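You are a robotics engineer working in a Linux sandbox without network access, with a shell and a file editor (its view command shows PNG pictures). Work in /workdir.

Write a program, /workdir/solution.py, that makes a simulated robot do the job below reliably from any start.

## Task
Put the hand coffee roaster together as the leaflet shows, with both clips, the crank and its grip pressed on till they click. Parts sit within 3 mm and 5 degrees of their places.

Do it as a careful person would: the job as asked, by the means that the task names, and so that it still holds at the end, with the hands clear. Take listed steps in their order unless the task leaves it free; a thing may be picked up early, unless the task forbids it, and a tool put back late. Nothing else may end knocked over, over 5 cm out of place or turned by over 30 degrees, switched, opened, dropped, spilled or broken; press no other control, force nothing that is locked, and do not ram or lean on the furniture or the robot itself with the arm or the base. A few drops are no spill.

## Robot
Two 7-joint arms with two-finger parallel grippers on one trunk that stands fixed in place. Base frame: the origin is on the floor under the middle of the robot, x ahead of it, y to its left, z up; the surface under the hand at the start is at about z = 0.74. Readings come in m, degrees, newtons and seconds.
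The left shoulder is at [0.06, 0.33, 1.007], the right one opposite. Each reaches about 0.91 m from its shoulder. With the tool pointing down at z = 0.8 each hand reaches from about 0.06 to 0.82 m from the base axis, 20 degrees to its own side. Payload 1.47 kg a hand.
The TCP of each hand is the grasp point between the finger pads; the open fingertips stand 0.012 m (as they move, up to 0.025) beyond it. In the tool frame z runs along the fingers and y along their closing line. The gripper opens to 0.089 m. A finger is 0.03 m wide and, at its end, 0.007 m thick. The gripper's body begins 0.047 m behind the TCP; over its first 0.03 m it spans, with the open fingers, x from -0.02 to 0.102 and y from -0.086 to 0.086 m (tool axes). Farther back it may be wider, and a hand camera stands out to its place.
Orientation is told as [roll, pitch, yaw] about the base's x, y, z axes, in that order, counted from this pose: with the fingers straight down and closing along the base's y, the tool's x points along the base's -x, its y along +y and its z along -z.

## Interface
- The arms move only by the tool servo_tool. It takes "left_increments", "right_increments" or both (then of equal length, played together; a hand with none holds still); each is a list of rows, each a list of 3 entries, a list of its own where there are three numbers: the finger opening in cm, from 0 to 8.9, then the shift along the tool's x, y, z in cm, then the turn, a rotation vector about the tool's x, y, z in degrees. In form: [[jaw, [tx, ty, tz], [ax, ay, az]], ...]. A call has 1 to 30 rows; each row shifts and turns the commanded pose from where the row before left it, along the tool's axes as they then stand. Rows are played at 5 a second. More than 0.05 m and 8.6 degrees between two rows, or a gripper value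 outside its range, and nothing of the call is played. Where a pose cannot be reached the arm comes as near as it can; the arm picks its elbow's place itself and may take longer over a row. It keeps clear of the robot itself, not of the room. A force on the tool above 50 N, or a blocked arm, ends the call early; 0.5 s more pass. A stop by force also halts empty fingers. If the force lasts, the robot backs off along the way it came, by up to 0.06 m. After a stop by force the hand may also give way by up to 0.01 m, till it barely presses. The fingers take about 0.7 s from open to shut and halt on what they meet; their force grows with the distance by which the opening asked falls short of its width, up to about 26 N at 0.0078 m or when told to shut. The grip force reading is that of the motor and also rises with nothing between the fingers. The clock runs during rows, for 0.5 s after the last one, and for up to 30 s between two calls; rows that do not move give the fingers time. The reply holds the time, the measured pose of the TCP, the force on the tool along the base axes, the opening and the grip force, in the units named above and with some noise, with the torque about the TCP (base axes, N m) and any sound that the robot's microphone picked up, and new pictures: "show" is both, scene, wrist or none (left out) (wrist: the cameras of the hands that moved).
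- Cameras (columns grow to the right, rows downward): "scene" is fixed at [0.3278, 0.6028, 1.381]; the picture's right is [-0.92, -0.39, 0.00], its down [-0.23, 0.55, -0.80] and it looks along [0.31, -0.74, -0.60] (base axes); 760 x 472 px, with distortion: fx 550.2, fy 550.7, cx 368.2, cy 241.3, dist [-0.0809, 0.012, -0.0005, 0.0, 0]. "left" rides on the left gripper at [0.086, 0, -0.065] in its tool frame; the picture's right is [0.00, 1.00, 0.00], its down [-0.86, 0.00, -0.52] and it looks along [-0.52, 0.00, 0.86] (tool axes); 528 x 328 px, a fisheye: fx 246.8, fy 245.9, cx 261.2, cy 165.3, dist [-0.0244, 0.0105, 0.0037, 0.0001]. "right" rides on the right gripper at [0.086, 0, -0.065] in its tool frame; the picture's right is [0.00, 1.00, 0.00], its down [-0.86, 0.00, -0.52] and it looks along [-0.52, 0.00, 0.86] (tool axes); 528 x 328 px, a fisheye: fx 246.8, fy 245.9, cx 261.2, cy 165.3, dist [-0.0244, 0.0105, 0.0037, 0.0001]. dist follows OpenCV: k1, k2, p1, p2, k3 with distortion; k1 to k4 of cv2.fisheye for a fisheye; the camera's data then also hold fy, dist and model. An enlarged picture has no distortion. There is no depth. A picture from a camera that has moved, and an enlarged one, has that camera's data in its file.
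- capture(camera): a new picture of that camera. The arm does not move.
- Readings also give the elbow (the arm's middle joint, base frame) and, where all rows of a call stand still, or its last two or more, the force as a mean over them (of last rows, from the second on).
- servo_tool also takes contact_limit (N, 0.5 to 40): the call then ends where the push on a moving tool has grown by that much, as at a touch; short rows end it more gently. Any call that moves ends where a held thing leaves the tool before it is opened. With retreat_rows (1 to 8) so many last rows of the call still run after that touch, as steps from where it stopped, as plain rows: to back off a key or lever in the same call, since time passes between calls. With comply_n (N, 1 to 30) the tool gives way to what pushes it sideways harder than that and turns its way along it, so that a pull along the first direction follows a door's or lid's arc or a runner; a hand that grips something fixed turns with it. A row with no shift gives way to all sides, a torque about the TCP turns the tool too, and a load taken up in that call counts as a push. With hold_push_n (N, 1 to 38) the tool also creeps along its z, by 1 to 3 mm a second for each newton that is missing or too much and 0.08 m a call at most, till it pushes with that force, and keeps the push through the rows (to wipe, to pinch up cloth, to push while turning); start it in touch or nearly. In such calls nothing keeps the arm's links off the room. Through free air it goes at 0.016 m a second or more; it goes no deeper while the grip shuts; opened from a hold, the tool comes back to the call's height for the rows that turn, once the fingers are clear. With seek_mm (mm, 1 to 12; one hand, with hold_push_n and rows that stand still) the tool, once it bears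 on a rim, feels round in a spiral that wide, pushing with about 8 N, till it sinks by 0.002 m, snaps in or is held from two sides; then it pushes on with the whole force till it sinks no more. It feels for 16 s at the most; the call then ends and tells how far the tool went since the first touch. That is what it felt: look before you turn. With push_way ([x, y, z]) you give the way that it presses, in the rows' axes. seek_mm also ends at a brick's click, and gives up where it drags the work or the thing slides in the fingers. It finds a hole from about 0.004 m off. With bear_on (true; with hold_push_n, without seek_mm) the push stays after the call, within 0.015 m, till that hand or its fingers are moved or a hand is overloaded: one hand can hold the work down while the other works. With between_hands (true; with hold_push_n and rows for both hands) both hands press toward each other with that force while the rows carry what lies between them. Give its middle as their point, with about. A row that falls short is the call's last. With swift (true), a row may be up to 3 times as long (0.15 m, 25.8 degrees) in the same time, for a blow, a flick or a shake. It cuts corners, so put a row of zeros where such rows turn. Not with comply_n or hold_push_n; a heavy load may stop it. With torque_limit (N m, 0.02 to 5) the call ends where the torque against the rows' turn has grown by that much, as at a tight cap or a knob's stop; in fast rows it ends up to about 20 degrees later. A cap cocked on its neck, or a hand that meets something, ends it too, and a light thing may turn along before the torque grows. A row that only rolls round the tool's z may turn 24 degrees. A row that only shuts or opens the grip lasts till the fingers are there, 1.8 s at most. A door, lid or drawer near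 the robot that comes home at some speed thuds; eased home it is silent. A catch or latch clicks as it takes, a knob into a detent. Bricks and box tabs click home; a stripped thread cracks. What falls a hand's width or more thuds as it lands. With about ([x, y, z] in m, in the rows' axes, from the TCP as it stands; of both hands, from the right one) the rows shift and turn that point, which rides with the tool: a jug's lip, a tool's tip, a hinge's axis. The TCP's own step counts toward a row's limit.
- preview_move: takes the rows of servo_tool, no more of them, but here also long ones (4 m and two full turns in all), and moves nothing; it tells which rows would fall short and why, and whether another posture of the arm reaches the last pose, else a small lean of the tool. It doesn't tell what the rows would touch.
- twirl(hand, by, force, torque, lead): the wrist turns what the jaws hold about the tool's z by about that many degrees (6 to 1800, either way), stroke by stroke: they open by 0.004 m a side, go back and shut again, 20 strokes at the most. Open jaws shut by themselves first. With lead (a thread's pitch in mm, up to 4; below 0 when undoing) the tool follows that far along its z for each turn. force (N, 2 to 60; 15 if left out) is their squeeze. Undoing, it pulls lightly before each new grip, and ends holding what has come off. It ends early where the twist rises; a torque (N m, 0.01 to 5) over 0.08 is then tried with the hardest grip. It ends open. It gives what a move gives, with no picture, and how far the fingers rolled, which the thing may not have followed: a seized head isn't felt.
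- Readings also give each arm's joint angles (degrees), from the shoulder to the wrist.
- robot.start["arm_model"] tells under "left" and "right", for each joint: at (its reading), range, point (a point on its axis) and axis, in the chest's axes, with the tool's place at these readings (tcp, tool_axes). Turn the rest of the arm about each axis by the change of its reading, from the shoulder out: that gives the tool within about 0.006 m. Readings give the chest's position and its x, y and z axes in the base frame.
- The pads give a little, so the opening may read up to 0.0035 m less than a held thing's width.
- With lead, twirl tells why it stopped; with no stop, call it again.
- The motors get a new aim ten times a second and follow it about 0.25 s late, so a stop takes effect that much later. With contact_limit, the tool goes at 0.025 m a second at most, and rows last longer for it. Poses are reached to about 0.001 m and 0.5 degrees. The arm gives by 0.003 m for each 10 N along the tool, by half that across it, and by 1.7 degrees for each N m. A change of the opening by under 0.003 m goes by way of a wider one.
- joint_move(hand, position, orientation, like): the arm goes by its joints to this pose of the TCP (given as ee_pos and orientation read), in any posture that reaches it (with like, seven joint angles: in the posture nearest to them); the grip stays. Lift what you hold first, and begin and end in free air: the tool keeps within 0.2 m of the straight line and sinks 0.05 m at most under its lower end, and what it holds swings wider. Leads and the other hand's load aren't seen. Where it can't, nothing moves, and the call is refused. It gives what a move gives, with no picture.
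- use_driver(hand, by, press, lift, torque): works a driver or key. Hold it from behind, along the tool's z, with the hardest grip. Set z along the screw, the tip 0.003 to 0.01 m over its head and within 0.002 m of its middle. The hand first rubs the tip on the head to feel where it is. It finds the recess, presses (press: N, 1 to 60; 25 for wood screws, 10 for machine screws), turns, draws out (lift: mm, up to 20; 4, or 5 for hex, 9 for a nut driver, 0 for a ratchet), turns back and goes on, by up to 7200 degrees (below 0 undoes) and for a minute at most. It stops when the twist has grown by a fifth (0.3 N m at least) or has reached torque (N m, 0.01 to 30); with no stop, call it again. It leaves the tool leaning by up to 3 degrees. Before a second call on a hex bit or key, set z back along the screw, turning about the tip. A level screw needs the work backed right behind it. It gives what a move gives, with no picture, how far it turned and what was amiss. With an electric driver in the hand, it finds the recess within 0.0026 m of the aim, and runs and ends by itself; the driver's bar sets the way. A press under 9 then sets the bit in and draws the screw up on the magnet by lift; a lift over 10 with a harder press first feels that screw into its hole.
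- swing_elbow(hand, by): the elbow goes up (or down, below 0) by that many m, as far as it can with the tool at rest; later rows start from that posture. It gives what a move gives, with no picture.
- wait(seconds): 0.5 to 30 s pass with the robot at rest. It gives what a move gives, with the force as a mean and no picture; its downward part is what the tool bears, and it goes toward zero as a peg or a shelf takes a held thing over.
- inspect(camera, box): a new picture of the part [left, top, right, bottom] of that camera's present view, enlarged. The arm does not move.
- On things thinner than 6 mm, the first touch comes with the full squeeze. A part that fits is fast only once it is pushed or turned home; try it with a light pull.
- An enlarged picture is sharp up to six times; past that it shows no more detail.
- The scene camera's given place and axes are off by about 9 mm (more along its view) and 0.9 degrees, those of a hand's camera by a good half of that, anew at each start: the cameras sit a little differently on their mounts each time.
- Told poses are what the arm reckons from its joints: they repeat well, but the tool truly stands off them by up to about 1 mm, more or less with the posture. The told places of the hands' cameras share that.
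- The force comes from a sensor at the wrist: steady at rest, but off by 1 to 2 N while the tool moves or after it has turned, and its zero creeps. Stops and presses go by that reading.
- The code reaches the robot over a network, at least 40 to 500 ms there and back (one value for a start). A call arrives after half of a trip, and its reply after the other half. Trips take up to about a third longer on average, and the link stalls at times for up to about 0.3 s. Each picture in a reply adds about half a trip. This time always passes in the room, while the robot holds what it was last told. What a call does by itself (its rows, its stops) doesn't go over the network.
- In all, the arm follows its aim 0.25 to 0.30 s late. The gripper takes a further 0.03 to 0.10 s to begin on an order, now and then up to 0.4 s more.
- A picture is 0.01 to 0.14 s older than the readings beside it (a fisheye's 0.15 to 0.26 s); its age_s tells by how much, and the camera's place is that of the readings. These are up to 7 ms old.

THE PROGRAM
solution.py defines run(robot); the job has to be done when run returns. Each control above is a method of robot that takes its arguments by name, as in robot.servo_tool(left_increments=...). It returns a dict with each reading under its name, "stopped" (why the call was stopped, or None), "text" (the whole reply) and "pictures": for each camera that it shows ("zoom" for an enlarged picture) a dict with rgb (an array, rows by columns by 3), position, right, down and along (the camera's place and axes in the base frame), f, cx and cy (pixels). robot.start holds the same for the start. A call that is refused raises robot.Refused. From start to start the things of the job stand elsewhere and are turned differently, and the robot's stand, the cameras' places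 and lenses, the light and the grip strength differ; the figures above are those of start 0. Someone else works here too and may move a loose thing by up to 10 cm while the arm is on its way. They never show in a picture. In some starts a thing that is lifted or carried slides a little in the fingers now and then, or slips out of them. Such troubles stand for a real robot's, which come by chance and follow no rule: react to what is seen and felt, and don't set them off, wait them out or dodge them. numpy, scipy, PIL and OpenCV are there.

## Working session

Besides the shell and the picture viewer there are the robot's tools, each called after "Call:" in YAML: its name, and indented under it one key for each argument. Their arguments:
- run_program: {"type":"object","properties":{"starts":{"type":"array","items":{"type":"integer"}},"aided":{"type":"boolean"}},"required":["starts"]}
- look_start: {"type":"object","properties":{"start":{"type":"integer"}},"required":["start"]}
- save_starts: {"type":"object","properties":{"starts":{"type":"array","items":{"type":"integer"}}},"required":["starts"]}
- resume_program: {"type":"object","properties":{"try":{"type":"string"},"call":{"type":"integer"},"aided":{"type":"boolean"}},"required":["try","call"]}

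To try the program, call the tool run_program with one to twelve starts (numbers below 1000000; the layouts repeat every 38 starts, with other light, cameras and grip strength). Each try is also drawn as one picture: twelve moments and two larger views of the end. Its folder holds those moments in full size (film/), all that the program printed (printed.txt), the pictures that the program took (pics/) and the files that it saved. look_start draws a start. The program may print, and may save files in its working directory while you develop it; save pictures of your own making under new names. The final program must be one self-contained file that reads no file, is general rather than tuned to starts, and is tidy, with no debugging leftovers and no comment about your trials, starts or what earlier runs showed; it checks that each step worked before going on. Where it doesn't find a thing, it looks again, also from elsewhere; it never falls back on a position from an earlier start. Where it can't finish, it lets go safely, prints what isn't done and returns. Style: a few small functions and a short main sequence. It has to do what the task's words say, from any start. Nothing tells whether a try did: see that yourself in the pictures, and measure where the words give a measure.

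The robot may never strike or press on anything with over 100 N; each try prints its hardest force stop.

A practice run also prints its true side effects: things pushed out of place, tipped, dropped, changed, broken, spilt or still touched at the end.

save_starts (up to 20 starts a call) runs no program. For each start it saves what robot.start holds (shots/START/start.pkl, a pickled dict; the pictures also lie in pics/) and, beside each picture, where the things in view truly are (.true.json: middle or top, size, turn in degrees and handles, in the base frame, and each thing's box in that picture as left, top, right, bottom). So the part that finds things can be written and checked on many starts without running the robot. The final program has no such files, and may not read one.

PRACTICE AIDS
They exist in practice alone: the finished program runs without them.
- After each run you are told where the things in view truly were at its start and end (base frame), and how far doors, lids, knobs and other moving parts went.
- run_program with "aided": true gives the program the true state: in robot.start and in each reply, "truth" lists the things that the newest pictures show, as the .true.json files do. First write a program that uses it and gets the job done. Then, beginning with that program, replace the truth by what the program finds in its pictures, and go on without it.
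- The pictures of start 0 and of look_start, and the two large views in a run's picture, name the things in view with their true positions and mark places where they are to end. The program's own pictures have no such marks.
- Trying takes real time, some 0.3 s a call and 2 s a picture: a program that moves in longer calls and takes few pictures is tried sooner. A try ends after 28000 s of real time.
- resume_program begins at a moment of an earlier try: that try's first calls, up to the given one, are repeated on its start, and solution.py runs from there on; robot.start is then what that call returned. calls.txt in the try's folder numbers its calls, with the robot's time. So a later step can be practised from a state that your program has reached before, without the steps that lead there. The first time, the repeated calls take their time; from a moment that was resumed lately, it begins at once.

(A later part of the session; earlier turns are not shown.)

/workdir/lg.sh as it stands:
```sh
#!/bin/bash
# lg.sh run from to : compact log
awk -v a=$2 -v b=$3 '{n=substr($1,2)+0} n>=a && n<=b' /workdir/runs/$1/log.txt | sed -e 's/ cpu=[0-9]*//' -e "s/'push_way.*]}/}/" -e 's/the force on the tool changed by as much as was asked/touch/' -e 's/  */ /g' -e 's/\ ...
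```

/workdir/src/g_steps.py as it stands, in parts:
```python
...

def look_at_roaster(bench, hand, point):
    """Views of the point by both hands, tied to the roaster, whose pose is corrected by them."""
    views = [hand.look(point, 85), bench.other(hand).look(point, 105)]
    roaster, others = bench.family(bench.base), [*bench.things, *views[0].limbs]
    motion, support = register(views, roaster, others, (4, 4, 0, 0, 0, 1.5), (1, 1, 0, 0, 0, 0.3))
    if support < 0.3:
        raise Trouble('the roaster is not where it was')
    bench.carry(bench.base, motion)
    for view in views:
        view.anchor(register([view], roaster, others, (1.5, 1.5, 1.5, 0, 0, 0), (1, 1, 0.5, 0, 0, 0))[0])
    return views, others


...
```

Call:
run_program:
  starts: [3,4,7,9,10,14,15,16,17,18,19,8]
  aided: true

```text
start 3: the program ran to its end; ended at 504 s after 302 calls; force stops 0; side effects: none; picture: runs/010_start3/film.png
truly, at the start (base frame, m): iron roaster base middle [0.498, 0.005, 0.754], turned -177.0 degrees; chaff pan middle [0.66, 0.028, 0.751], turned -88.0 degrees; brass burner cup middle [0.374, 0.339, 0.754], turned -169.0 degrees; felt wick pad middle [0.354, 0.211, 0.748], turned -124.0 degrees; black flame ring middle [0.447, 0.146, 0.747], turned 125.0 degrees; snuffer lid middle [0.724, 0.15, 0.751], turned 171.0 degrees; copper wind shield middle [0.623, 0.287, 0.772], turned -98.0 degrees; red drum stand middle [0.698, 0.276, 0.802], turned -98.0 degrees; brass bearing block middle [0.457, -0.1, 0.748], turned 52.0 degrees; copper wind shield middle [0.661, 0.281, 0.772], turned -98.0 degrees; red drum stand middle [0.736, 0.27, 0.802], turned -98.0 degrees; brass bearing block middle [0.581, 0.09, 0.748], turned -73.0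 degrees; pierced steel drum middle [0.711, -0.178, 0.773], turned -175.0 degrees; black keeper clip middle [0.561, -0.211, 0.749], turned -22.0 degrees; black keeper clip middle [0.465, -0.163, 0.749], turned -41.0 degrees; roaster crank middle [0.564, -0.08, 0.753], turned 169.0 degrees
truly, at the end (base frame, m): iron roaster base middle [0.47, 0.02, 0.754], turned -90.0 degrees; chaff pan middle [0.471, 0.021, 0.761], turned -90.0 degrees; brass burner cup middle [0.472, 0.021, 0.768], turned 89.0 degrees; felt wick pad middle [0.472, 0.022, 0.766], turned -149.0 degrees; black flame ring middle [0.472, 0.021, 0.783], turned 119.0 degrees; snuffer lid middle [0.472, 0.021, 0.794], turned -180.0 degrees; copper wind shield middle [0.622, 0.287, 0.772], turned -98.0 degrees; red drum stand middle [0.505, 0.156, 0.744], turned -52.0 degrees; brass bearing block middle [0.457, -0.1, 0.748], turned 52.0 degrees; copper wind shield middle [0.66, 0.281, 0.772], turned -98.0 degrees; red drum stand middle [0.735, 0.27, 0.802], turned -98.0 degrees; brass bearing block middle [0.581, 0.09, 0.748], turned -73.0 degrees; pierced steel drum middle [0.711, -0.178, 0.773], turned -175.0 degrees; black keeper clip middle [0.561, -0.211, 0.749], turned -22.0 degrees; black keeper clip middle [0.465, -0.163, 0.749], turned -41.0 degrees; roaster crank middle [0.564, -0.08, 0.753], turned 169.0 degrees
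the fingers hold 0 mm instead of 16 mm
the stand stops 18 mm short of its seat
the stand stops 16 mm short of its seat
SKIP stand the stand has slipped out of the fingers
Not done: the stand has slipped out of the fingers

start 4: the program ran to its end; ended at 654 s after 322 calls; force stops 0; side effects: none; picture: runs/010_start4/film.png
truly, at the start (base frame, m): iron roaster base middle [0.475, 0.122, 0.754], turned -180.0 degrees; chaff pan middle [0.669, -0.043, 0.751], turned -77.0 degrees; brass burner cup middle [0.765, 0.297, 0.754], turned -111.0 degrees; felt wick pad middle [0.622, 0.179, 0.748], turned 84.0 degrees; black flame ring middle [0.497, 0.276, 0.747], turned -103.0 degrees; snuffer lid middle [0.509, -0.021, 0.751], turned 32.0 degrees; copper wind shield middle [0.688, 0.19, 0.772], turned -90.0 degrees; red drum stand middle [0.764, 0.19, 0.802], turned -90.0 degrees; brass bearing block middle [0.577, 0.012, 0.748], turned -28.0 degrees; copper wind shield middle [0.726, 0.19, 0.772], turned -90.0 degrees; red drum stand middle [0.802, 0.19, 0.802], turned -90.0 degrees; brass bearing block middle [0.524, -0.204, 0.748], turned 174.0 degrees; pierced steel drum middle [0.746, -0.213, 0.773], turned -149.0 degrees; black keeper clip middle [0.779, 0.049, 0.749], turned 140.0 degrees; black keeper clip middle [0.644, -0.152, 0.749], turned 67.0 degrees; roaster crank middle [0.503, 0.039, 0.753], turned -13.0 degrees
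truly, at the end (base frame, m): iron roaster base middle [0.421, -0.072, 0.754], turned -90.0 degrees; chaff pan middle [0.42, -0.072, 0.761], turned -90.0 degrees; brass burner cup middle [0.42, -0.071, 0.768], turned -105.0 degrees; felt wick pad middle [0.421, -0.07, 0.766], turned 41.0 degrees; black flame ring middle [0.421, -0.071, 0.783], turned -150.0 degrees; snuffer lid middle [0.421, -0.071, 0.794], turned 14.0 degrees; copper wind shield middle [0.688, 0.19, 0.772], turned -90.0 degrees; red drum stand middle [0.764, 0.19, 0.802], turned -90.0 degrees; brass bearing block middle [0.577, 0.012, 0.748], turned -28.0 degrees; copper wind shield middle [0.726, 0.19, 0.772], turned -90.0 degrees; red drum stand middle [0.802, 0.19, 0.802], turned -90.0 degrees; brass bearing block middle [0.524, -0.204, 0.748], turned 174.0 degrees; pierced steel drum middle [0.746, -0.213, 0.773], turned -149.0 degrees; black keeper clip middle [0.779, 0.049, 0.749], turned 140.0 degrees; black keeper clip middle [0.644, -0.152, 0.749], turned 67.0 degrees; roaster crank middle [0.503, 0.039, 0.753], turned -13.0 degrees
the stand stops 17 mm short of its seat
the stand stops 19 mm short of its seat
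the stand stops 18 mm short of its seat
SKIP stand the stand is not in its place
Not done: the stand is not in its place

start 7: the program ran to its end; ended at 657 s after 388 calls; force stops 0; side effects: none; picture: runs/010_start7/film.png
truly, at the start (base frame, m): iron roaster base middle [0.489, 0.001, 0.754], turned 15.0 degrees; chaff pan middle [0.752, -0.012, 0.751], turned -84.0 degrees; brass burner cup middle [0.319, 0.174, 0.754], turned 165.0 degrees; felt wick pad middle [0.61, 0.154, 0.748], turned 14.0 degrees; black flame ring middle [0.625, -0.021, 0.747], turned -54.0 degrees; snuffer lid middle [0.616, 0.066, 0.751], turned -136.0 degrees; copper wind shield middle [0.685, 0.216, 0.772], turned -87.0 degrees; red drum stand middle [0.761, 0.22, 0.802], turned -87.0 degrees; brass bearing block middle [0.516, 0.121, 0.748], turned 12.0 degrees; copper wind shield middle [0.723, 0.218, 0.772], turned -87.0 degrees; red drum stand middle [0.799, 0.222, 0.802], turned -87.0 degrees; brass bearing block middle [0.539, -0.144, 0.748], turned -137.0 degrees; pierced steel drum middle [0.786, -0.174, 0.773], turned 180.0 degrees; black keeper clip middle [0.607, -0.093, 0.749], turned -176.0 degrees; black keeper clip middle [0.669, -0.189, 0.749], turned -65.0 degrees; roaster crank middle [0.466, -0.153, 0.753], turned 6.0 degrees
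truly, at the end (base frame, m): iron roaster base middle [0.46, -0.01, 0.754], turned -100.0 degrees; chaff pan middle [0.46, -0.009, 0.761], turned -100.0 degrees; brass burner cup middle [0.46, -0.009, 0.768], turned 125.0 degrees; felt wick pad middle [0.459, -0.008, 0.766], turned 6.0 degrees; black flame ring middle [0.459, -0.008, 0.783], turned -40.0 degrees; snuffer lid middle [0.46, -0.009, 0.794], turned -145.0 degrees; copper wind shield middle [0.685, 0.216, 0.772], turned -87.0 degrees; red drum stand middle [0.761, 0.221, 0.802], turned -87.0 degrees; brass bearing block middle [0.516, 0.121, 0.748], turned 12.0 degrees; copper wind shield middle [0.723, 0.218, 0.772], turned -87.0 degrees; red drum stand middle [0.799, 0.222, 0.802], turned -87.0 degrees; brass bearing block middle [0.539, -0.144, 0.748], turned -137.0 degrees; pierced steel drum middle [0.786, -0.174, 0.773], turned 180.0 degrees; black keeper clip middle [0.607, -0.093, 0.749], turned -176.0 degrees; black keeper clip middle [0.669, -0.189, 0.749], turned -65.0 degrees; roaster crank middle [0.466, -0.153, 0.753], turned 6.0 degrees
the chaff pan stops 11 mm short of its seat
the chaff pan is not where it was
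the stand stops 18 mm short of its seat
the stand stops 18 mm short of its seat
the stand stops 19 mm short of its seat
SKIP stand the stand is not in its place
Not done: the stand is not in its place

start 9: the program ran to its end; ended at 675 s after 386 calls; force stops 0; side effects: none; picture: runs/010_start9/film.png
truly, at the start (base frame, m): iron roaster base middle [0.538, 0.038, 0.754], turned -80.0 degrees; chaff pan middle [0.668, 0.049, 0.751], turned 87.0 degrees; brass burner cup middle [0.337, -0.038, 0.754], turned 108.0 degrees; felt wick pad middle [0.549, 0.261, 0.748], turned 64.0 degrees; black flame ring middle [0.537, 0.171, 0.747], turned 64.0 degrees; snuffer lid middle [0.741, 0.017, 0.751], turned 133.0 degrees; copper wind shield middle [0.616, 0.254, 0.772], turned -107.0 degrees; red drum stand middle [0.689, 0.232, 0.802], turned -107.0 degrees; brass bearing block middle [0.523, -0.1, 0.748], turned 68.0 degrees; copper wind shield middle [0.653, 0.243, 0.772], turned -107.0 degrees; red drum stand middle [0.725, 0.22, 0.802], turned -107.0 degrees; brass bearing block middle [0.433, 0.07, 0.748], turned 6.0 degrees; pierced steel drum middle [0.718, -0.104, 0.773], turned -176.0 degrees; black keeper clip middle [0.611, -0.13, 0.749], turned -15.0 degrees; black keeper clip middle [0.392, -0.071, 0.749], turned 81.0 degrees; roaster crank middle [0.392, -0.152, 0.753], turned 10.0 degrees
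truly, at the end (base frame, m): iron roaster base middle [0.538, 0.038, 0.754], turned -80.0 degrees; chaff pan middle [0.537, 0.039, 0.761], turned 100.0 degrees; brass burner cup middle [0.537, 0.038, 0.768], turned 98.0 degrees; felt wick pad middle [0.539, 0.039, 0.766], turned 37.0 degrees; black flame ring middle [0.538, 0.038, 0.783], turned 51.0 degrees; snuffer lid middle [0.537, 0.038, 0.794], turned 114.0 degrees; copper wind shield middle [0.616, 0.254, 0.772], turned -107.0 degrees; red drum stand middle [0.689, 0.231, 0.802], turned -107.0 degrees; brass bearing block middle [0.523, -0.1, 0.748], turned 68.0 degrees; copper wind shield middle [0.653, 0.243, 0.772], turned -107.0 degrees; red drum stand middle [0.725, 0.22, 0.802], turned -107.0 degrees; brass bearing block middle [0.433, 0.07, 0.748], turned 6.0 degrees; pierced steel drum middle [0.718, -0.104, 0.773], turned -176.0 degrees; black keeper clip middle [0.611, -0.13, 0.749], turned -15.0 degrees; black keeper clip middle [0.392, -0.071, 0.749], turned 81.0 degrees; roaster crank middle [0.392, -0.152, 0.753], turned 10.0 degrees
the snuffer lid stops 6 mm short of its seat
the stand stops 16 mm short of its seat
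the stand stops 16 mm short of its seat
the stand stops 18 mm short of its seat
SKIP stand the stand is not in its place
Not done: the stand is not in its place

start 10: the program ran to its end; ended at 762 s after 415 calls; force stops 3, the hardest at 50 N; side effects: none; picture: runs/010_start10/film.png
truly, at the start (base frame, m): iron roaster base middle [0.561, -0.066, 0.754], turned -96.0 degrees; chaff pan middle [0.664, -0.037, 0.751], turned -91.0 degrees; brass burner cup middle [0.397, 0.053, 0.754], turned -112.0 degrees; felt wick pad middle [0.437, -0.107, 0.748], turned -173.0 degrees; black flame ring middle [0.447, -0.042, 0.747], turned -15.0 degrees; snuffer lid middle [0.837, 0.206, 0.751], turned -153.0 degrees; copper wind shield middle [0.555, 0.186, 0.772], turned -100.0 degrees; red drum stand middle [0.629, 0.173, 0.802], turned -100.0 degrees; brass bearing block middle [0.681, 0.046, 0.748], turned 95.0 degrees; copper wind shield middle [0.592, 0.179, 0.772], turned -100.0 degrees; red drum stand middle [0.667, 0.166, 0.802], turned -100.0 degrees; brass bearing block middle [0.529, -0.217, 0.748], turned 177.0 degrees; pierced steel drum middle [0.73, -0.219, 0.773], turned 180.0 degrees; black keeper clip middle [0.641, -0.181, 0.749], turned -178.0 degrees; black keeper clip middle [0.446, -0.294, 0.749], turned 164.0 degrees; roaster crank middle [0.735, 0.042, 0.753], turned 124.0 degrees
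truly, at the end (base frame, m): iron roaster base middle [0.55, -0.021, 0.754], turned -100.0 degrees; chaff pan middle [0.664, -0.037, 0.751], turned -91.0 degrees; brass burner cup middle [0.543, -0.018, 0.764], turned -114.0 degrees; felt wick pad middle [0.542, -0.018, 0.762], turned -141.0 degrees; black flame ring middle [0.543, -0.017, 0.779], turned 20.0 degrees; snuffer lid middle [0.837, 0.206, 0.751], turned -153.0 degrees; copper wind shield middle [0.555, 0.186, 0.772], turned -100.0 degrees; red drum stand middle [0.63, 0.173, 0.802], turned -100.0 degrees; brass bearing block middle [0.681, 0.046, 0.748], turned 95.0 degrees; copper wind shield middle [0.592, 0.179, 0.772], turned -100.0 degrees; red drum stand middle [0.667, 0.166, 0.802], turned -100.0 degrees; brass bearing block middle [0.529, -0.217, 0.748], turned 177.0 degrees; pierced steel drum middle [0.73, -0.219, 0.773], turned 180.0 degrees; black keeper clip middle [0.641, -0.181, 0.749], turned -178.0 degrees; black keeper clip middle [0.446, -0.294, 0.749], turned 164.0 degrees; roaster crank middle [0.735, 0.042, 0.753], turned 124.0 degrees
the chaff pan is not where it was
the chaff pan is not where it was
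the chaff pan is not where it was
SKIP chaff pan the chaff pan is not in its place
the wick stops 5 mm short of its seat
the roaster is not where it was
the roaster is not where it was
no way to take the snuffer lid to its seat
no way to take the snuffer lid to its seat
no way to take the snuffer lid to its seat
SKIP snuffer lid the left hand does not get to its place
the stand stops 18 mm short of its seat
the stand stops 15 mm short of its seat
the stand stops 18 mm short of its seat
SKIP stand the stand is not in its place
Not done: the stand is not in its place

start 14: the program ran to its end; ended at 800 s after 412 calls; force stops 3, the hardest at 91 N; side effects: none; picture: runs/010_start14/film.png
truly, at the start (base frame, m): iron roaster base middle [0.548, -0.015, 0.754], turned -95.0 degrees; chaff pan middle [0.626, -0.271, 0.751], turned 99.0 degrees; brass burner cup middle [0.385, 0.098, 0.754], turned 56.0 degrees; felt wick pad middle [0.651, 0.031, 0.748], turned -101.0 degrees; black flame ring middle [0.448, -0.106, 0.747], turned 3.0 degrees; snuffer lid middle [0.488, 0.147, 0.751], turned 42.0 degrees; copper wind shield middle [0.578, 0.184, 0.772], turned -102.0 degrees; red drum stand middle [0.652, 0.168, 0.802], turned -102.0 degrees; brass bearing block middle [0.4, -0.007, 0.748], turned 70.0 degrees; copper wind shield middle [0.615, 0.176, 0.772], turned -102.0 degrees; red drum stand middle [0.689, 0.16, 0.802], turned -102.0 degrees; brass bearing block middle [0.381, -0.226, 0.748], turned 14.0 degrees; pierced steel drum middle [0.733, -0.242, 0.773], turned -179.0 degrees; black keeper clip middle [0.426, -0.186, 0.749], turned -177.0 degrees; black keeper clip middle [0.491, -0.19, 0.749], turned -112.0 degrees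; roaster crank middle [0.679, -0.115, 0.753], turned 177.0 degrees
truly, at the end (base frame, m): iron roaster base middle [0.548, -0.015, 0.754], turned -95.0 degrees; chaff pan middle [0.625, -0.27, 0.751], turned 98.0 degrees; brass burner cup middle [0.385, 0.098, 0.754], turned 56.0 degrees; felt wick pad middle [0.652, 0.029, 0.748], turned -100.0 degrees; black flame ring middle [0.444, -0.107, 0.747], turned 3.0 degrees; snuffer lid middle [0.489, 0.146, 0.751], turned 42.0 degrees; copper wind shield middle [0.578, 0.184, 0.772], turned -102.0 degrees; red drum stand middle [0.653, 0.168, 0.802], turned -102.0 degrees; brass bearing block middle [0.4, -0.007, 0.748], turned 70.0 degrees; copper wind shield middle [0.615, 0.176, 0.772], turned -102.0 degrees; red drum stand middle [0.69, 0.16, 0.802], turned -102.0 degrees; brass bearing block middle [0.381, -0.226, 0.748], turned 14.0 degrees; pierced steel drum middle [0.733, -0.242, 0.773], turned -179.0 degrees; black keeper clip middle [0.426, -0.186, 0.749], turned -177.0 degrees; black keeper clip middle [0.491, -0.19, 0.749], turned -112.0 degrees; roaster crank middle [0.679, -0.115, 0.753], turned 177.0 degrees
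the chaff pan stops 15 mm short of its seat
the chaff pan is not where it was
the chaff pan is not where it was
SKIP chaff pan the chaff pan is not in its place
the burner cup is not where it was
the burner cup is not where it was
the burner cup is not where it was
SKIP burner cup the burner cup is not in its place
the roaster is not where it was
the roaster is not where it was
the roaster is not where it was
SKIP wick the wick is not in its place
the roaster is not where it was
SKIP flame ring the left hand does not get to its place
the roaster is not where it was
the roaster is not where it was
the roaster is not where it was
SKIP snuffer lid the snuffer lid is not in its place
the stand stops 20 mm short of its seat
the roaster is not where it was
the roaster is not where it was
SKIP stand the stand is not in its place
Not done: the stand is not in its place

start 15: the program ran to its end; ended at 778 s after 416 calls; force stops 0; side effects: dr shield0 is still touched; picture: runs/010_start15/film.png
truly, at the start (base frame, m): iron roaster base middle [0.544, -0.221, 0.754], turned -93.0 degrees; chaff pan middle [0.597, -0.054, 0.751], turned -84.0 degrees; brass burner cup middle [0.495, 0.162, 0.754], turned 130.0 degrees; felt wick pad middle [0.706, -0.123, 0.748], turned 55.0 degrees; black flame ring middle [0.363, 0.015, 0.747], turned -7.0 degrees; snuffer lid middle [0.515, 0.082, 0.751], turned -102.0 degrees; copper wind shield middle [0.625, 0.101, 0.772], turned -85.0 degrees; red drum stand middle [0.701, 0.107, 0.802], turned -85.0 degrees; brass bearing block middle [0.648, -0.256, 0.748], turned 175.0 degrees; copper wind shield middle [0.663, 0.104, 0.772], turned -85.0 degrees; red drum stand middle [0.739, 0.11, 0.802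], turned -85.0 degrees; brass bearing block middle [0.414, -0.209, 0.748], turned -74.0 degrees; pierced steel drum middle [0.739, -0.293, 0.773], turned 177.0 degrees; black keeper clip middle [0.596, -0.35, 0.749], turned -96.0 degrees; black keeper clip middle [0.657, -0.189, 0.749], turned -172.0 degrees; roaster crank middle [0.447, -0.308, 0.753], turned -31.0 degrees
truly, at the end (base frame, m): iron roaster base middle [0.439, -0.031, 0.754], turned -100.0 degrees; chaff pan middle [0.439, -0.032, 0.761], turned -100.0 degrees; brass burner cup middle [0.44, -0.032, 0.768], turned -114.0 degrees; black flame ring middle [0.44, -0.032, 0.783], turned -25.0 degrees; snuffer lid middle [0.441, -0.032, 0.794], turned -114.0 degrees; copper wind shield middle [0.48, -0.056, 0.825], turned 100.0 degrees; red drum stand middle [0.45, 0.03, 0.806], turned 170.0 degrees; brass bearing block middle [0.648, -0.256, 0.748], turned 175.0 degrees; copper wind shield middle [0.664, 0.104, 0.772], turned -86.0 degrees; red drum stand middle [0.428, -0.092, 0.806], turned 170.0 degrees; brass bearing block middle [0.414, -0.209, 0.748], turned -74.0 degrees; pierced steel drum middle [0.739, -0.293, 0.773], turned 177.0 degrees; black keeper clip middle [0.596, -0.35, 0.749], turned -96.0 degrees; black keeper clip middle [0.657, -0.189, 0.749], turned -172.0 degrees; roaster crank middle [0.447, -0.308, 0.753], turned -31.0 degrees; wooden crank grip middle [0.518, -0.028, 0.759], turned -70.0 degrees
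the stand stops 18 mm short of its seat
the stand stops 19 mm short of its seat
the wind shield stops 12 mm short of its seat
the wind shield stops 12 mm short of its seat
SKIP wind shield the left hand does not get to its place
Not done: the left hand does not get to its place

start 16: the program ran to its end; ended at 596 s after 353 calls; force stops 0; side effects: none; picture: runs/010_start16/film.png
truly, at the start (base frame, m): iron roaster base middle [0.495, -0.022, 0.754], turned -78.0 degrees; chaff pan middle [0.663, -0.055, 0.751], turned -161.0 degrees; brass burner cup middle [0.624, 0.102, 0.754], turned 101.0 degrees; felt wick pad middle [0.469, 0.114, 0.748], turned -35.0 degrees; black flame ring middle [0.382, 0.242, 0.747], turned -71.0 degrees; snuffer lid middle [0.498, 0.178, 0.751], turned 160.0 degrees; copper wind shield middle [0.619, 0.201, 0.772], turned -79.0 degrees; red drum stand middle [0.693, 0.215, 0.802], turned -79.0 degrees; brass bearing block middle [0.606, -0.248, 0.748], turned 170.0 degrees; copper wind shield middle [0.656, 0.208, 0.772], turned -79.0 degrees; red drum stand middle [0.73, 0.223, 0.802], turned -79.0 degrees; brass bearing block middle [0.372, -0.067, 0.748], turned 92.0 degrees; pierced steel drum middle [0.73, -0.235, 0.773], turned 158.0 degrees; black keeper clip middle [0.735, 0.078, 0.749], turned 166.0 degrees; black keeper clip middle [0.431, -0.2, 0.749], turned -172.0 degrees; roaster crank middle [0.761, -0.065, 0.753], turned -79.0 degrees
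truly, at the end (base frame, m): iron roaster base middle [0.495, -0.022, 0.754], turned -78.0 degrees; chaff pan middle [0.494, -0.023, 0.761], turned -78.0 degrees; brass burner cup middle [0.495, -0.024, 0.768], turned 28.0 degrees; felt wick pad middle [0.494, -0.025, 0.766], turned -47.0 degrees; black flame ring middle [0.495, -0.024, 0.783], turned -137.0 degrees; snuffer lid middle [0.495, -0.024, 0.794], turned 147.0 degrees; copper wind shield middle [0.619, 0.201, 0.772], turned -79.0 degrees; red drum stand middle [0.693, 0.216, 0.802], turned -79.0 degrees; brass bearing block middle [0.606, -0.248, 0.748], turned 170.0 degrees; copper wind shield middle [0.656, 0.208, 0.772], turned -79.0 degrees; red drum stand middle [0.731, 0.223, 0.802], turned -79.0 degrees; brass bearing block middle [0.372, -0.067, 0.748], turned 92.0 degrees; pierced steel drum middle [0.73, -0.235, 0.773], turned 158.0 degrees; black keeper clip middle [0.735, 0.078, 0.749], turned 166.0 degrees; black keeper clip middle [0.431, -0.2, 0.749], turned -172.0 degrees; roaster crank middle [0.761, -0.065, 0.753], turned -79.0 degrees
the flame ring stops 3 mm short of its seat
the stand stops 17 mm short of its seat
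the stand stops 17 mm short of its seat
the stand stops 16 mm short of its seat
SKIP stand the stand is not in its place
Not done: the stand is not in its place

start 17: the program ran to its end; ended at 318 s after 158 calls; force stops 0; side effects: none; picture: runs/010_start17/film.png
truly, at the start (base frame, m): iron roaster base middle [0.593, -0.148, 0.754], turned 87.0 degrees; chaff pan middle [0.718, -0.085, 0.751], turned -80.0 degrees; brass burner cup middle [0.49, 0.095, 0.754], turned -40.0 degrees; felt wick pad middle [0.647, 0.189, 0.748], turned -110.0 degrees; black flame ring middle [0.405, -0.026, 0.747], turned -2.0 degrees; snuffer lid middle [0.565, 0.127, 0.751], turned -143.0 degrees; copper wind shield middle [0.638, 0.09, 0.772], turned -90.0 degrees; red drum stand middle [0.714, 0.09, 0.802], turned -90.0 degrees; brass bearing block middle [0.497, -0.223, 0.748], turned -82.0 degrees; copper wind shield middle [0.676, 0.09, 0.772], turned -90.0 degrees; red drum stand middle [0.752, 0.09, 0.802], turned -90.0 degrees; brass bearing block middle [0.707, -0.179, 0.748], turned 128.0 degrees; pierced steel drum middle [0.715, -0.333, 0.773], turned -176.0 degrees; black keeper clip middle [0.447, -0.139, 0.749], turned 13.0 degrees; black keeper clip middle [0.587, 0.036, 0.749], turned 74.0 degrees; roaster crank middle [0.547, -0.303, 0.753], turned -72.0 degrees
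truly, at the end (base frame, m): iron roaster base middle [0.49, -0.021, 0.754], turned -100.0 degrees; chaff pan middle [0.718, -0.085, 0.751], turned -80.0 degrees; brass burner cup middle [0.487, -0.023, 0.764], turned -131.0 degrees; felt wick pad middle [0.489, -0.022, 0.762], turned -130.0 degrees; black flame ring middle [0.487, -0.022, 0.779], turned 5.0 degrees; snuffer lid middle [0.593, 0.175, 0.751], turned -142.0 degrees; copper wind shield middle [0.638, 0.09, 0.772], turned -90.0 degrees; red drum stand middle [0.714, 0.09, 0.802], turned -90.0 degrees; brass bearing block middle [0.497, -0.223, 0.748], turned -82.0 degrees; copper wind shield middle [0.676, 0.09, 0.772], turned -90.0 degrees; red drum stand middle [0.752, 0.09, 0.802], turned -90.0 degrees; brass bearing block middle [0.707, -0.179, 0.748], turned 128.0 degrees; pierced steel drum middle [0.715, -0.333, 0.773], turned -176.0 degrees; black keeper clip middle [0.447, -0.139, 0.749], turned 13.0 degrees; black keeper clip middle [0.587, 0.036, 0.749], turned 74.0 degrees; roaster crank middle [0.547, -0.303, 0.753], turned -72.0 degrees
the chaff pan is not where it was
the chaff pan is not where it was
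the chaff pan is not where it was
SKIP chaff pan the chaff pan is not in its place
the roaster is not where it was
SKIP flame ring lies askew
another exception occurred:

Traceback (most recent call last):
  File "solution.py", line 1533, in do_step
    _do_step(bench, step)
    ~~~~~~~~^^^^^^^^^^^^^
  File "solution.py", line 1442, in g
    out = f(*a, **k)
  File "solution.py", line 1240, in do_step
    search(bench, thing)
    ~~~~~~^^^^^^^^^^^^^^
  File "solution.py", line 1506, in search
    raise Trouble('lies askew')
<run_path>.Trouble: lies askew

During handling of the above exception, another exception occurred:

Traceback (most recent call last):
  File "solution.py", line 1557, in run
    _run(robot)
    ~~~~^^^^^^^
  File "solution.py", line 1313, in run
    do_step(bench, step)
    ~~~~~~~^^^^^^^^^^^^^
  File "solution.py", line 1539, in do_step
    thing = min((t for t in bench.things if t.shape is step.part and t.holder is not bench.base), key=lambda t: t.middle[0])
ValueError: min() iterable argument is empty

start 18: the program ran to its end; ended at 578 s after 328 calls; force stops 0; side effects: none; picture: runs/010_start18/film.png
truly, at the start (base frame, m): iron roaster base middle [0.605, 0.043, 0.754], turned -88.0 degrees; chaff pan middle [0.723, 0.1, 0.751], turned 104.0 degrees; brass burner cup middle [0.55, 0.262, 0.754], turned 124.0 degrees; felt wick pad middle [0.488, 0.16, 0.748], turned -75.0 degrees; black flame ring middle [0.553, -0.109, 0.747], turned 87.0 degrees; snuffer lid middle [0.681, -0.083, 0.751], turned -102.0 degrees; copper wind shield middle [0.675, 0.269, 0.772], turned -102.0 degrees; red drum stand middle [0.75, 0.253, 0.802], turned -102.0 degrees; brass bearing block middle [0.504, 0.005, 0.748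], turned 73.0 degrees; copper wind shield middle [0.712, 0.261, 0.772], turned -102.0 degrees; red drum stand middle [0.787, 0.246, 0.802], turned -102.0 degrees; brass bearing block middle [0.459, -0.031, 0.748], turned -65.0 degrees; pierced steel drum middle [0.78, -0.11, 0.773], turned 178.0 degrees; black keeper clip middle [0.508, 0.072, 0.749], turned -11.0 degrees; black keeper clip middle [0.66, -0.199, 0.749], turned 53.0 degrees; roaster crank middle [0.605, -0.131, 0.753], turned -84.0 degrees
truly, at the end (base frame, m): iron roaster base middle [0.605, 0.043, 0.754], turned -88.0 degrees; chaff pan middle [0.606, 0.042, 0.761], turned 92.0 degrees; brass burner cup middle [0.606, 0.042, 0.768], turned 30.0 degrees; felt wick pad middle [0.607, 0.042, 0.766], turned -90.0 degrees; black flame ring middle [0.607, 0.042, 0.783], turned 74.0 degrees; snuffer lid middle [0.607, 0.041, 0.794], turned -102.0 degrees; copper wind shield middle [0.675, 0.269, 0.772], turned -102.0 degrees; red drum stand middle [0.749, 0.253, 0.802], turned -102.0 degrees; brass bearing block middle [0.504, 0.005, 0.748], turned 73.0 degrees; copper wind shield middle [0.712, 0.261, 0.772], turned -102.0 degrees; red drum stand middle [0.787, 0.246, 0.802], turned -102.0 degrees; brass bearing block middle [0.459, -0.031, 0.748], turned -65.0 degrees; pierced steel drum middle [0.78, -0.11, 0.773], turned 178.0 degrees; black keeper clip middle [0.508, 0.072, 0.749], turned -11.0 degrees; black keeper clip middle [0.66, -0.199, 0.749], turned 53.0 degrees; roaster crank middle [0.605, -0.131, 0.753], turned -84.0 degrees
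the stand stops 17 mm short of its seat
the stand stops 17 mm short of its seat
the stand stops 18 mm short of its seat
SKIP stand the stand is not in its place
Not done: the stand is not in its place

start 19: the program ran to its end; ended at 252 s after 148 calls; force stops 0; side effects: dr wick is still touched; picture: runs/010_start19/film.png
truly, at the start (base frame, m): iron roaster base middle [0.544, -0.075, 0.754], turned -78.0 degrees; chaff pan middle [0.696, -0.031, 0.751], turned 22.0 degrees; brass burner cup middle [0.55, -0.212, 0.754], turned -6.0 degrees; felt wick pad middle [0.417, -0.025, 0.748], turned 152.0 degrees; black flame ring middle [0.427, -0.134, 0.747], turned 54.0 degrees; snuffer lid middle [0.356, 0.046, 0.751], turned -21.0 degrees; copper wind shield middle [0.546, 0.149, 0.772], turned -124.0 degrees; red drum stand middle [0.61, 0.107, 0.802], turned -124.0 degrees; brass bearing block middle [0.565, -0.337, 0.748], turned -7.0 degrees; copper wind shield middle [0.578, 0.128, 0.772], turned -124.0 degrees; red drum stand middle [0.641, 0.086, 0.802], turned -124.0 degrees; brass bearing block middle [0.415, -0.076, 0.748], turned 178.0 degrees; pierced steel drum middle [0.738, -0.273, 0.773], turned 178.0 degrees; black keeper clip middle [0.718, -0.143, 0.749], turned -78.0 degrees; black keeper clip middle [0.436, -0.225, 0.749], turned -15.0 degrees; roaster crank middle [0.653, -0.316, 0.753], turned 25.0 degrees
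truly, at the end (base frame, m): iron roaster base middle [0.544, -0.075, 0.754], turned -78.0 degrees; chaff pan middle [0.545, -0.075, 0.761], turned 102.0 degrees; brass burner cup middle [0.546, -0.075, 0.768], turned -78.0 degrees; felt wick pad middle [0.426, -0.029, 0.808], turned 151.0 degrees; black flame ring middle [0.427, -0.134, 0.747], turned 54.0 degrees; snuffer lid middle [0.356, 0.046, 0.751], turned -21.0 degrees; copper wind shield middle [0.546, 0.149, 0.772], turned -124.0 degrees; red drum stand middle [0.61, 0.107, 0.802], turned -124.0 degrees; brass bearing block middle [0.565, -0.337, 0.748], turned -7.0 degrees; copper wind shield middle [0.578, 0.128, 0.772], turned -124.0 degrees; red drum stand middle [0.641, 0.086, 0.802], turned -124.0 degrees; brass bearing block middle [0.415, -0.076, 0.748], turned 178.0 degrees; pierced steel drum middle [0.738, -0.273, 0.773], turned 178.0 degrees; black keeper clip middle [0.718, -0.143, 0.749], turned -78.0 degrees; black keeper clip middle [0.436, -0.225, 0.749], turned -15.0 degrees; roaster crank middle [0.653, -0.316, 0.753], turned 25.0 degrees
the wick stops 9 mm short of its seat
SKIP wick the right hand does not get to its place
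Not done: the right hand does not get to its place

start 8: the program ran to its end; ended at 547 s after 279 calls; force stops 0; side effects: none; picture: runs/010_start8/film.png
truly, at the start (base frame, m): iron roaster base middle [0.568, -0.036, 0.754], turned -78.0 degrees; chaff pan middle [0.706, 0.038, 0.751], turned 28.0 degrees; brass burner cup middle [0.528, 0.146, 0.754], turned -123.0 degrees; felt wick pad middle [0.316, 0.108, 0.748], turned 13.0 degrees; black flame ring middle [0.389, 0.306, 0.747], turned 111.0 degrees; snuffer lid middle [0.381, 0.002, 0.751], turned -176.0 degrees; copper wind shield middle [0.597, 0.165, 0.772], turned -90.0 degrees; red drum stand middle [0.673, 0.165, 0.802], turned -90.0 degrees; brass bearing block middle [0.321, -0.119, 0.748], turned -164.0 degrees; copper wind shield middle [0.635, 0.165, 0.772], turned -90.0 degrees; red drum stand middle [0.711, 0.165, 0.802], turned -90.0 degrees; brass bearing block middle [0.375, -0.12, 0.748], turned 142.0 degrees; pierced steel drum middle [0.734, -0.188, 0.773], turned 177.0 degrees; black keeper clip middle [0.494, -0.226, 0.749], turned 22.0 degrees; black keeper clip middle [0.445, -0.087, 0.749], turned 93.0 degrees; roaster crank middle [0.516, -0.168, 0.753], turned -49.0 degrees
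truly, at the end (base frame, m): iron roaster base middle [0.551, -0.009, 0.754], turned -100.0 degrees; chaff pan middle [0.55, -0.01, 0.761], turned 80.0 degrees; brass burner cup middle [0.551, -0.011, 0.768], turned -114.0 degrees; felt wick pad middle [0.552, -0.011, 0.766], turned -23.0 degrees; black flame ring middle [0.551, -0.011, 0.783], turned 80.0 degrees; snuffer lid middle [0.551, -0.011, 0.794], turned 169.0 degrees; copper wind shield middle [0.597, 0.165, 0.772], turned -90.0 degrees; red drum stand middle [0.657, 0.131, 0.789], turned -90.0 degrees; brass bearing block middle [0.321, -0.119, 0.748], turned -164.0 degrees; copper wind shield middle [0.633, 0.165, 0.772], turned -90.0 degrees; red drum stand middle [0.712, 0.166, 0.802], turned -90.0 degrees; brass bearing block middle [0.375, -0.12, 0.748], turned 142.0 degrees; pierced steel drum middle [0.734, -0.188, 0.773], turned 177.0 degrees; black keeper clip middle [0.494, -0.226, 0.749], turned 22.0 degrees; black keeper clip middle [0.445, -0.087, 0.749], turned 93.0 degrees; roaster crank middle [0.516, -0.168, 0.753], turned -49.0 degrees
the stand stops 17 mm short of its seat
the stand stops 16 mm short of its seat
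the stand has slipped out of the fingers
SKIP stand lies askew
Not done: lies askew
```

```bash
cd /workdir; grep -n "=====" runs/010_start18/log.txt | tail -1; n=$(grep "===== (5" runs/010_start18/log.txt | sed 's/\[\([0-9]*\) .*/\1/'); W=150 ./lg.sh 010_start18 $n $((n+24)) | sed -e 's/ t=[0-9]*//' -e 's/look_at_roaster/roast/'
```

```text
277:[178 t=318 cpu=35] ===== (5, 'stand')
[178] REG 105 roast base 6 moved [2.8 -0.5 0. 0. 0. 1. ] at [610.2 40.1 754.2] sup 0.45
[178] REG 106 roast base 6 moved [0. 0. 0. 0. 0. 0.] at [610.2 40.1 754.2] sup 0.00
[178] REG 107 roast base 6 moved [1. -0.2 -0.6 0. 0. 0. ] at [611.1 39.9 753.7] sup 0.45
[178] REG 108 check_seated snuffer lid 1 moved [-0.4 -0.4 0.7 -0.1 0.1 0. ] at [609.8 39.7 794.4] sup 0.68
[178] TRUE snuffer lid minus believed [-3.2 0.9 0.2] tilt 0 yaw -102 -88
[178] ===== (5, 'stand')
[178] plan stand left w 43.6 grasp [0. -9.4 112.3 7.9 7.9 -89.8] posture [574.5 50.1 -6.3] [506.8 50.1 -76.3]
[179] servo r 19 p [339. -389. 1000.4] [0.1 0. -104.2] F [-0.1 -0.3 -0.1] gap 19.7 0.1 
[180] servo l 30 p [642. 202.7 907.8] [-5.2 4.8 119.4] F [0. 0.2 0. ] gap 51.6 0.0 
[181] servo l 9 p [741.7 253.9 912.7] [0.1 10. 168.4] F [-0.1 0.1 0. ] gap 51.6 0.0 
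[182] REG 109 confirm stand 1 moved [-2.1 0.4 0.1 0. 0. 0. ] at [749.2 252.9 802.1] sup 0.71
[183] servo l 2 p [740. 256.2 881.5] [0.1 10. 168.4] F [0.1 0.2 0.2] gap 51.6 0.0 
[184] servo l 6 {cl: 5} p [739.9 253.7 857.7] [0.1 10. 168.4] F [0.2 0. -0.1] gap 51.6 0.0 
[185] servo l 2 p [740.1 254.6 858.8] [-0.4 10.1 168.3] F [0. 0.1 -0.1] gap 51.6 0.1 
[186] servo l 2 p [740.2 254.8 859. ] [-0.4 10.1 168.3] F [0.1 0.1 0. ] gap 43.9 27.5 
[187] servo l 4 p [740.1 255.5 913.4] [-0.4 10.1 168.3] F [0. 0. -1.5] gap 43.9 27.1 
[188] servo l 15 p [607.7 111.3 906. ] [0. 10.3 92.6] F [-0.1 0. -1.5] gap 43.9 27.8 
[189] servo r 30 p [516.8 -128.1 925.7] [-0.2 0.2 89. ] F [0.3 -0.2 0.1] gap 19.7 0.0 
[190] servo r 6 p [534.7 -101.2 917.3] [0. -0.1 70. ] F [0. -0.1 0.2] gap 19.7 0.1 
[192] REG 110 roast base 6 moved [-4.5 1.7 0. 0. 0. -1.2] at [605.7 41.8 754.2] sup 0.50
[192] REG 111 roast base 6 moved [0. 0. 0. 0. 0. 0.] at [605.7 41.8 754.2] sup 0.00
[192] REG 112 roast base 6 moved [0. 0.2 -0.3 0. 0. 0. ] at [605.7 42. 754. ] sup 0.54
[192] REG 113 align base 1 moved [-0.3 0.1 -0. 0. 0. 0.1] at [605.4 41.8 754.2] sup 0.74
[192] REG 114 align stand 1 moved [-0.1 1.3 -1.1 0.8 0.1 -0. ] at [608.1 103.1 848. ] sup 0.91
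[192] GOAL [603.7 112.5 863.9] [-8.7 8.4 91. ]
[193] servo l 4 p [602.8 112.5 885.7] [0.3 10.6 91.2] F [-0.2 0. -1.5] gap 43.9 27.1 
[195] REG 115 roast base 6 moved [-0.2 0.1 0. 0. 0. 0.3] at [605.5 41.9 754.2] sup 0.54
[195] REG 116 roast base 6 moved [0. 0. 0. 0. 0. 0.] at [605.5 41.9 754.2] sup 0.00
[195] REG 117 roast base 6 moved [0. 0.1 -0.1 0. 0. 0. ] at [605.5 42. 754.2] sup 0.54
[195] REG 118 align base 1 moved [-0.2 0.1 -0.1 0. 0. 0. ] at [605.3 42. 754.2] sup 0.76
[195] REG 119 align stand 1 moved [0.2 -0.5 -0.2 1.7 0. -0.1] at [602.8 103.5 827.5] sup 0.82
[195] GOAL [603.1 114.9 863.8] [-10. 9.6 91.3]
[196] servo l 2 p [603.5 115.3 885.6] [-0.4 12.6 91.6] F [-0.3 -0.2 -1.6] gap 43.9 27.0 
[197] servo l 12 {cl: 3.5} p [603.1 113.9 880.5] [-0.2 12.3 91.7] F [0.4 0.3 0.1] gap 43.9 27.9 STOP stopped in row 5 (left hand): touch; 
[198] servo l 3 p [603. 115.5 886. ] [0. 12.3 91.7] F [-0.1 0.1 -1.3] gap 43.9 27.6 
[200] REG 120 roast base 6 moved [0. -0. 0. 0. 0. -0.] at [605.5 41.9 754.2] sup 0.53
[200] REG 121 roast base 6 moved [0. 0. 0. 0. 0. 0.] at [605.5 41.9 754.2] sup 0.00
[200] REG 122 roast base 6 moved [0. 0. -0.1 0. 0. 0. ] at [605.5 41.9 754.2] sup 0.53
[200] REG 123 align base 1 moved [-0.2 0.1 -0.1 0. 0. 0. ] at [605.3 42. 754.2] sup 0.75
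[200] REG 124 align stand 1 moved [-0.1 -0.2 0.5 -0.4 -0. -0. ] at [603.4 104.6 828.6] sup 0.78
[200] GOAL [603.2 114.6 863.4] [-9.7 9.3 91.3]
[201] servo l 2 p [603.4 114. 885.3] [0. 12.3 91.7] F [0. 0. -1.3] gap 43.9 27.6 
[202] servo l 12 {cl: 3.5} p [602.8 114.3 880.7] [-0.3 11.9 91.2] F [0.1 0. 0.2] gap 43.9 27.9 STOP stopped in row 6 (left hand): touch; 
```

```bash
cd /workdir && grep -h "STOP" runs/010_start14/log.txt runs/010_start10/log.txt runs/010_start15/log.txt runs/010_start19/log.txt | grep -v "as much as was asked" | sed -e 's/ cpu=[0-9]*//' -e 's/  */ /g' | cut -c1-330 | head -14
```

```text
[234 t=475] servo l 19 p [424.3 -11.2 881.7] [ -5.4 2.6 -152.6] F [ 1.2 -0.8 -0.7] gap 50.0 0.0 q [-21. 64. 92. 108. -65. 90. 113.] STOP the left wrist leant on something, up to 6 N | stops so far: 1, the hardest at 69 N | stopped in row 6 (left hand): the force on the tool passed its limit at 69 N (the readings are from after t
[235 t=476] servo l 16 p [410.5 34. 901.8] [ -9.2 6.2 -146.5] F [-0.1 3.2 2. ] gap 50.0 0.0 q [-27. 60. 96. 112. -61. 95. 119.] STOP stops so far: 2, the hardest at 91 N | stopped in row 4 (left hand): the force on the tool passed its limit at 91 N (the readings are from after the stop) (hand on the other arm); 
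[236 t=478] servo l 15 p [395.8 62.6 918. ] [ -10.7 8.8 -142.9] F [-0.6 -6.4 0.2] gap 50.0 0.0 q [-33. 58. 100. 117. -58. 97. 123.] STOP stops so far: 3, the hardest at 91 N | stopped in row 4 (left hand): the force on the tool passed its limit at 64 N (the readings are from after the stop) (hand on the other arm); 
[262 t=514] servo l 13 p [850.1 112.9 890.6] [ 0.2 30.3 169.7] F [-0.3 -0.3 4.3] gap 50.0 0.6 q [ 12. 61. 7. 48. -13. 41. 11.] STOP stopped in row 3 (left hand): the held thing left the tool; 
[266 t=527] servo l 12 p [850.4 117.1 883.3] [ -0.3 29.5 170.3] F [-1.4 0.5 1.5] gap 50.0 0.0 q [ 13. 62. 5. 48. -11. 42. 11.] STOP stops so far: 1, the hardest at 50 N | stopped in row 12 (left hand): the force on the tool passed its limit at 50 N (the readings are from after the stop); 
[267 t=529] servo l 7 p [850.7 117.7 884.6] [ 0.3 30. 170. ] F [-2.3 -0.1 0.8] gap 49.5 0.0 q [ 13. 61. 5. 49. -10. 41. 10.] STOP stops so far: 2, the hardest at 50 N | stopped in row 7 (left hand): the force on the tool passed its limit at 50 N (the readings are from after the stop); 
[268 t=531] servo l 7 p [851. 118.5 884.4] [ -0.2 30.1 169.8] F [-1.7 0.1 1.8] gap 50.0 0.5 q [ 13. 61. 5. 49. -10. 40. 10.] STOP stops so far: 3, the hardest at 50 N | stopped in row 7 (left hand): the force on the tool passed its limit at 50 N (the readings are from after the stop); 
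```

```bash
cd /workdir && Q=1 W=170 ./lg.sh 010_start14 222 234 | grep -v REG | sed -e 's/ t=[0-9]*//' ; echo; Q=1 W=170 ./lg.sh 010_start10 255 262 | grep -v REG | sed -e 's/ t=[0-9]*//'; echo; for s in 15 19; do grep -B3 -m1 "does not get" runs/010_start$s/log.txt | sed -e 's/ cpu=[0-9]*//' -e 's/  */ /g' | cut -c1-420 | tail -2; done; grep -h "REG.*confirm chaff" runs/010_start{10,17,14,7}/log.txt | sed -e 's/ cpu=[0-9]*//' -e 's/  */ /g' | cut -c1-150
```

```text
[222] servo l 2 p [448.6 -106.2 771.6] [-0.1 0.5 -162.1] F [0. 0.1 0. ] gap 42.4 27.7 q [78. 42. -34. 99. 30. 48. 48.] 
[223] servo l 4 p [449.1 -105.6 827.1] [-0.2 0.3 -162.1] F [-0.2 0.1 -0.7] gap 42.4 28.2 q [80. 37. -38. 98. 27. 55. 49.] 
[224] servo l 8 p [550.7 -14.7 837.3] [-0.1 0. -154.5] F [0. 0.4 -0.8] gap 42.4 27.8 q [66. 40. -39. 93. 28. 58. 44.] 
[225] servo r 19 p [338.7 -52.3 882.2] [0. 0.2 9.9] F [1.1 -1.3 -4.3] gap 52.5 0.1 q [128. -39. -77. 137. -44. 62. -111.] 
[227] TROUBLE in align the roaster is not where it was
[227] TROUBLE in insert the roaster is not where it was
[227] TROUBLE in fit_part the roaster is not where it was
[228] servo l 7 p [550.8 -14.5 892.9] [-0.1 0.1 -154.5] F [0. 0.1 -0.7] gap 42.4 27.9 q [68. 36. -42. 89. 26. 65. 45.] 
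[229] servo l 9 p [448.4 -106.5 826.9] [0. 0.4 -162.3] F [-0.3 0.1 -0.5] gap 42.4 27.8 q [-2. 57. 69. 95. -57. 70. 99.] 
[230] servo l 6 p [449. -106.7 800. ] [0. 0.4 -162.3] F [-0.2 0.2 -0.7] gap 42.4 27.6 q [-1. 58. 66. 96. -58. 67. 99.] left hand out of reach, approached as far as 
[231] servo l 17 {cl: 4} p [448.7 -106.4 795.5] [0. 0.4 -162.3] F [0.1 -0.1 -0.5] gap 42.4 27.4 q [-5. 74. 81. 94. -75. 80. 104.] 
[232] servo l 2 p [448.8 -106.5 795.5] [0. 0.4 -162. ] F [-0.1 0.1 -0.4] gap 50.0 0.0 q [-5. 75. 82. 94. -76. 81. 105.] 
[233] servo l 5 p [448.3 -106.5 850.7] [0. 0.4 -162. ] F [0.2 0. -0.2] gap 50.0 0.0 q [-6. 71. 86. 93. -71. 86. 104.] 
[233] SEARCH flame ring believed [448.6 -106.4 771. ] true [(array([444., -107., 747.]), 0)]
[234] servo l 19 p [424.3 -11.2 881.7] [-5.4 2.6 -152.6] F [1.2 -0.8 -0.7] gap 50.0 0.0 q [-21. 64. 92. 108. -65. 90. 113.] STOP the left wrist leant on something, 

[255] TROUBLE in fit_part no way to take the snuffer lid to its seat
[255] SEARCH snuffer lid believed [837. 206. 751.] true [(array([837., 206., 751.]), 0)]
[256] servo l 16 p [690.6 184.3 866.7] [-0.6 29.3 -150.7] F [-0.2 0.2 0.6] gap 50.0 0.1 q [31. 30. -15. 102. -28. 32. 70.] 
[257] servo l 5 p [690.2 185.1 871. ] [0.1 30. -149.8] F [-0.3 0.1 0.4] gap 50.0 0.1 q [31. 29. -16. 103. -28. 31. 71.] 
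[259] servo l 16 p [852.1 121.9 877.9] [-0.5 30.6 170.3] F [-5.4 4.6 8. ] gap 51.5 2.9 q [12. 61. 7. 50. -14. 39. 13.] 
[260] servo l 7 p [850.6 115.6 871.7] [0.4 30.1 169.9] F [-6.7 2.8 9.4] gap 52.0 2.9 q [12. 62. 8. 49. -13. 39. 12.] 
[262] servo l 13 p [850.1 112.9 890.6] [0.2 30.3 169.7] F [-0.3 -0.3 4.3] gap 50.0 0.6 q [12. 61. 7. 48. -13. 41. 11.] STOP stopped in row 3 (left hand): the held t

[409 t=770] servo l 11 p [478.7 -61.7 856.8] [ -5.8 -21.2 102. ] F [ 0.1 -0.2 -0.6] gap 2.7 22.5 q [ 93. 79. -90. 76. 58. 98. -64.] left hand out of reach, approached as far as the arm can: row 1 (row 1: the arm would meet the other arm; short by 0.006 m and 5.0 degrees)
[409 t=770] TROUBLE in do_step the left hand does not get to its place
[144 t=248] servo r 5 p [426.2 -28.3 832.3] [ -0.6 -1. -118.6] F [3.3 1.1 0.5] gap 32.7 28.1 q [-31. 47. 79. 121. -53. 63. 15.] right hand out of reach, approached as far as the arm can: row 2 (row 2: the arm would meet the other arm; short by 0.01 m and 1.0 degrees)
[144 t=248] TROUBLE in do_step the right hand does not get to its place
[59 t=121] REG 10 confirm chaff pan 1 moved [-1.1 -0.6 0. 0. 0. -0.9] at [662.9 -37.6 751. ] sup 0.29
[67 t=139] REG 11 confirm chaff pan 1 moved [ 0.1 0.4 -0.1 0. 0. 0.5] at [664.1 -36.6 750.9] sup 0.32
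[75 t=158] REG 12 confirm chaff pan 1 moved [ 0.1 0.5 -0.1 0. 0. 0.4] at [664.1 -36.5 750.9] sup 0.31
[59 t=124] REG 10 confirm chaff pan 1 moved [-1. 0.3 -0.2 0. 0. -0.1] at [717. -84.7 750.8] sup 0.28
[67 t=140] REG 11 confirm chaff pan 1 moved [-0.8 0.1 0.2 0. 0. 0.1] at [717.2 -84.9 751.2] sup 0.32
[75 t=157] REG 12 confirm chaff pan 1 moved [-0.3 0.7 -0.3 0. 0. -0.4] at [717.7 -84.3 750.7] sup 0.34
[47 t=94] REG 9 confirm chaff pan 1 moved [-2.5 1.1 0.1 0. 0. 0. ] at [ 623.5 -269.9 751.1] sup 0.35
[98 t=178] REG 40 confirm chaff pan 1 moved [-1.1 -2.2 0.1 0. 0. 1.8] at [ 623.9 -272.2 751.1] sup 0.31
[106 t=194] REG 41 confirm chaff pan 1 moved [-3.3 3.4 -0.1 0. 0. 0.1] at [ 621.7 -266.6 750.9] sup 0.34
[60 t=124] REG 10 confirm chaff pan 1 moved [ 0.2 0.7 -0.2 0. 0. 0.2] at [752.2 -11.3 750.8] sup 0.44
[72 t=147] REG 11 confirm chaff pan 1 moved [ 0.9 0.9 -0.2 0. 0. 1. ] at [ 341.2 -239.4 750.8] sup 0.37
[122 t=229] REG 42 confirm chaff pan 1 moved [ 8. -2.9 0. 0. 0. -3.1] at [ 348. -243.9 751. ] sup 0.06
[132 t=256] REG 43 confirm chaff pan 1 moved [ 1. 0.5 -0.1 0. 0. 0.9] at [ 391. -221.5 750.9] sup 0.38
```

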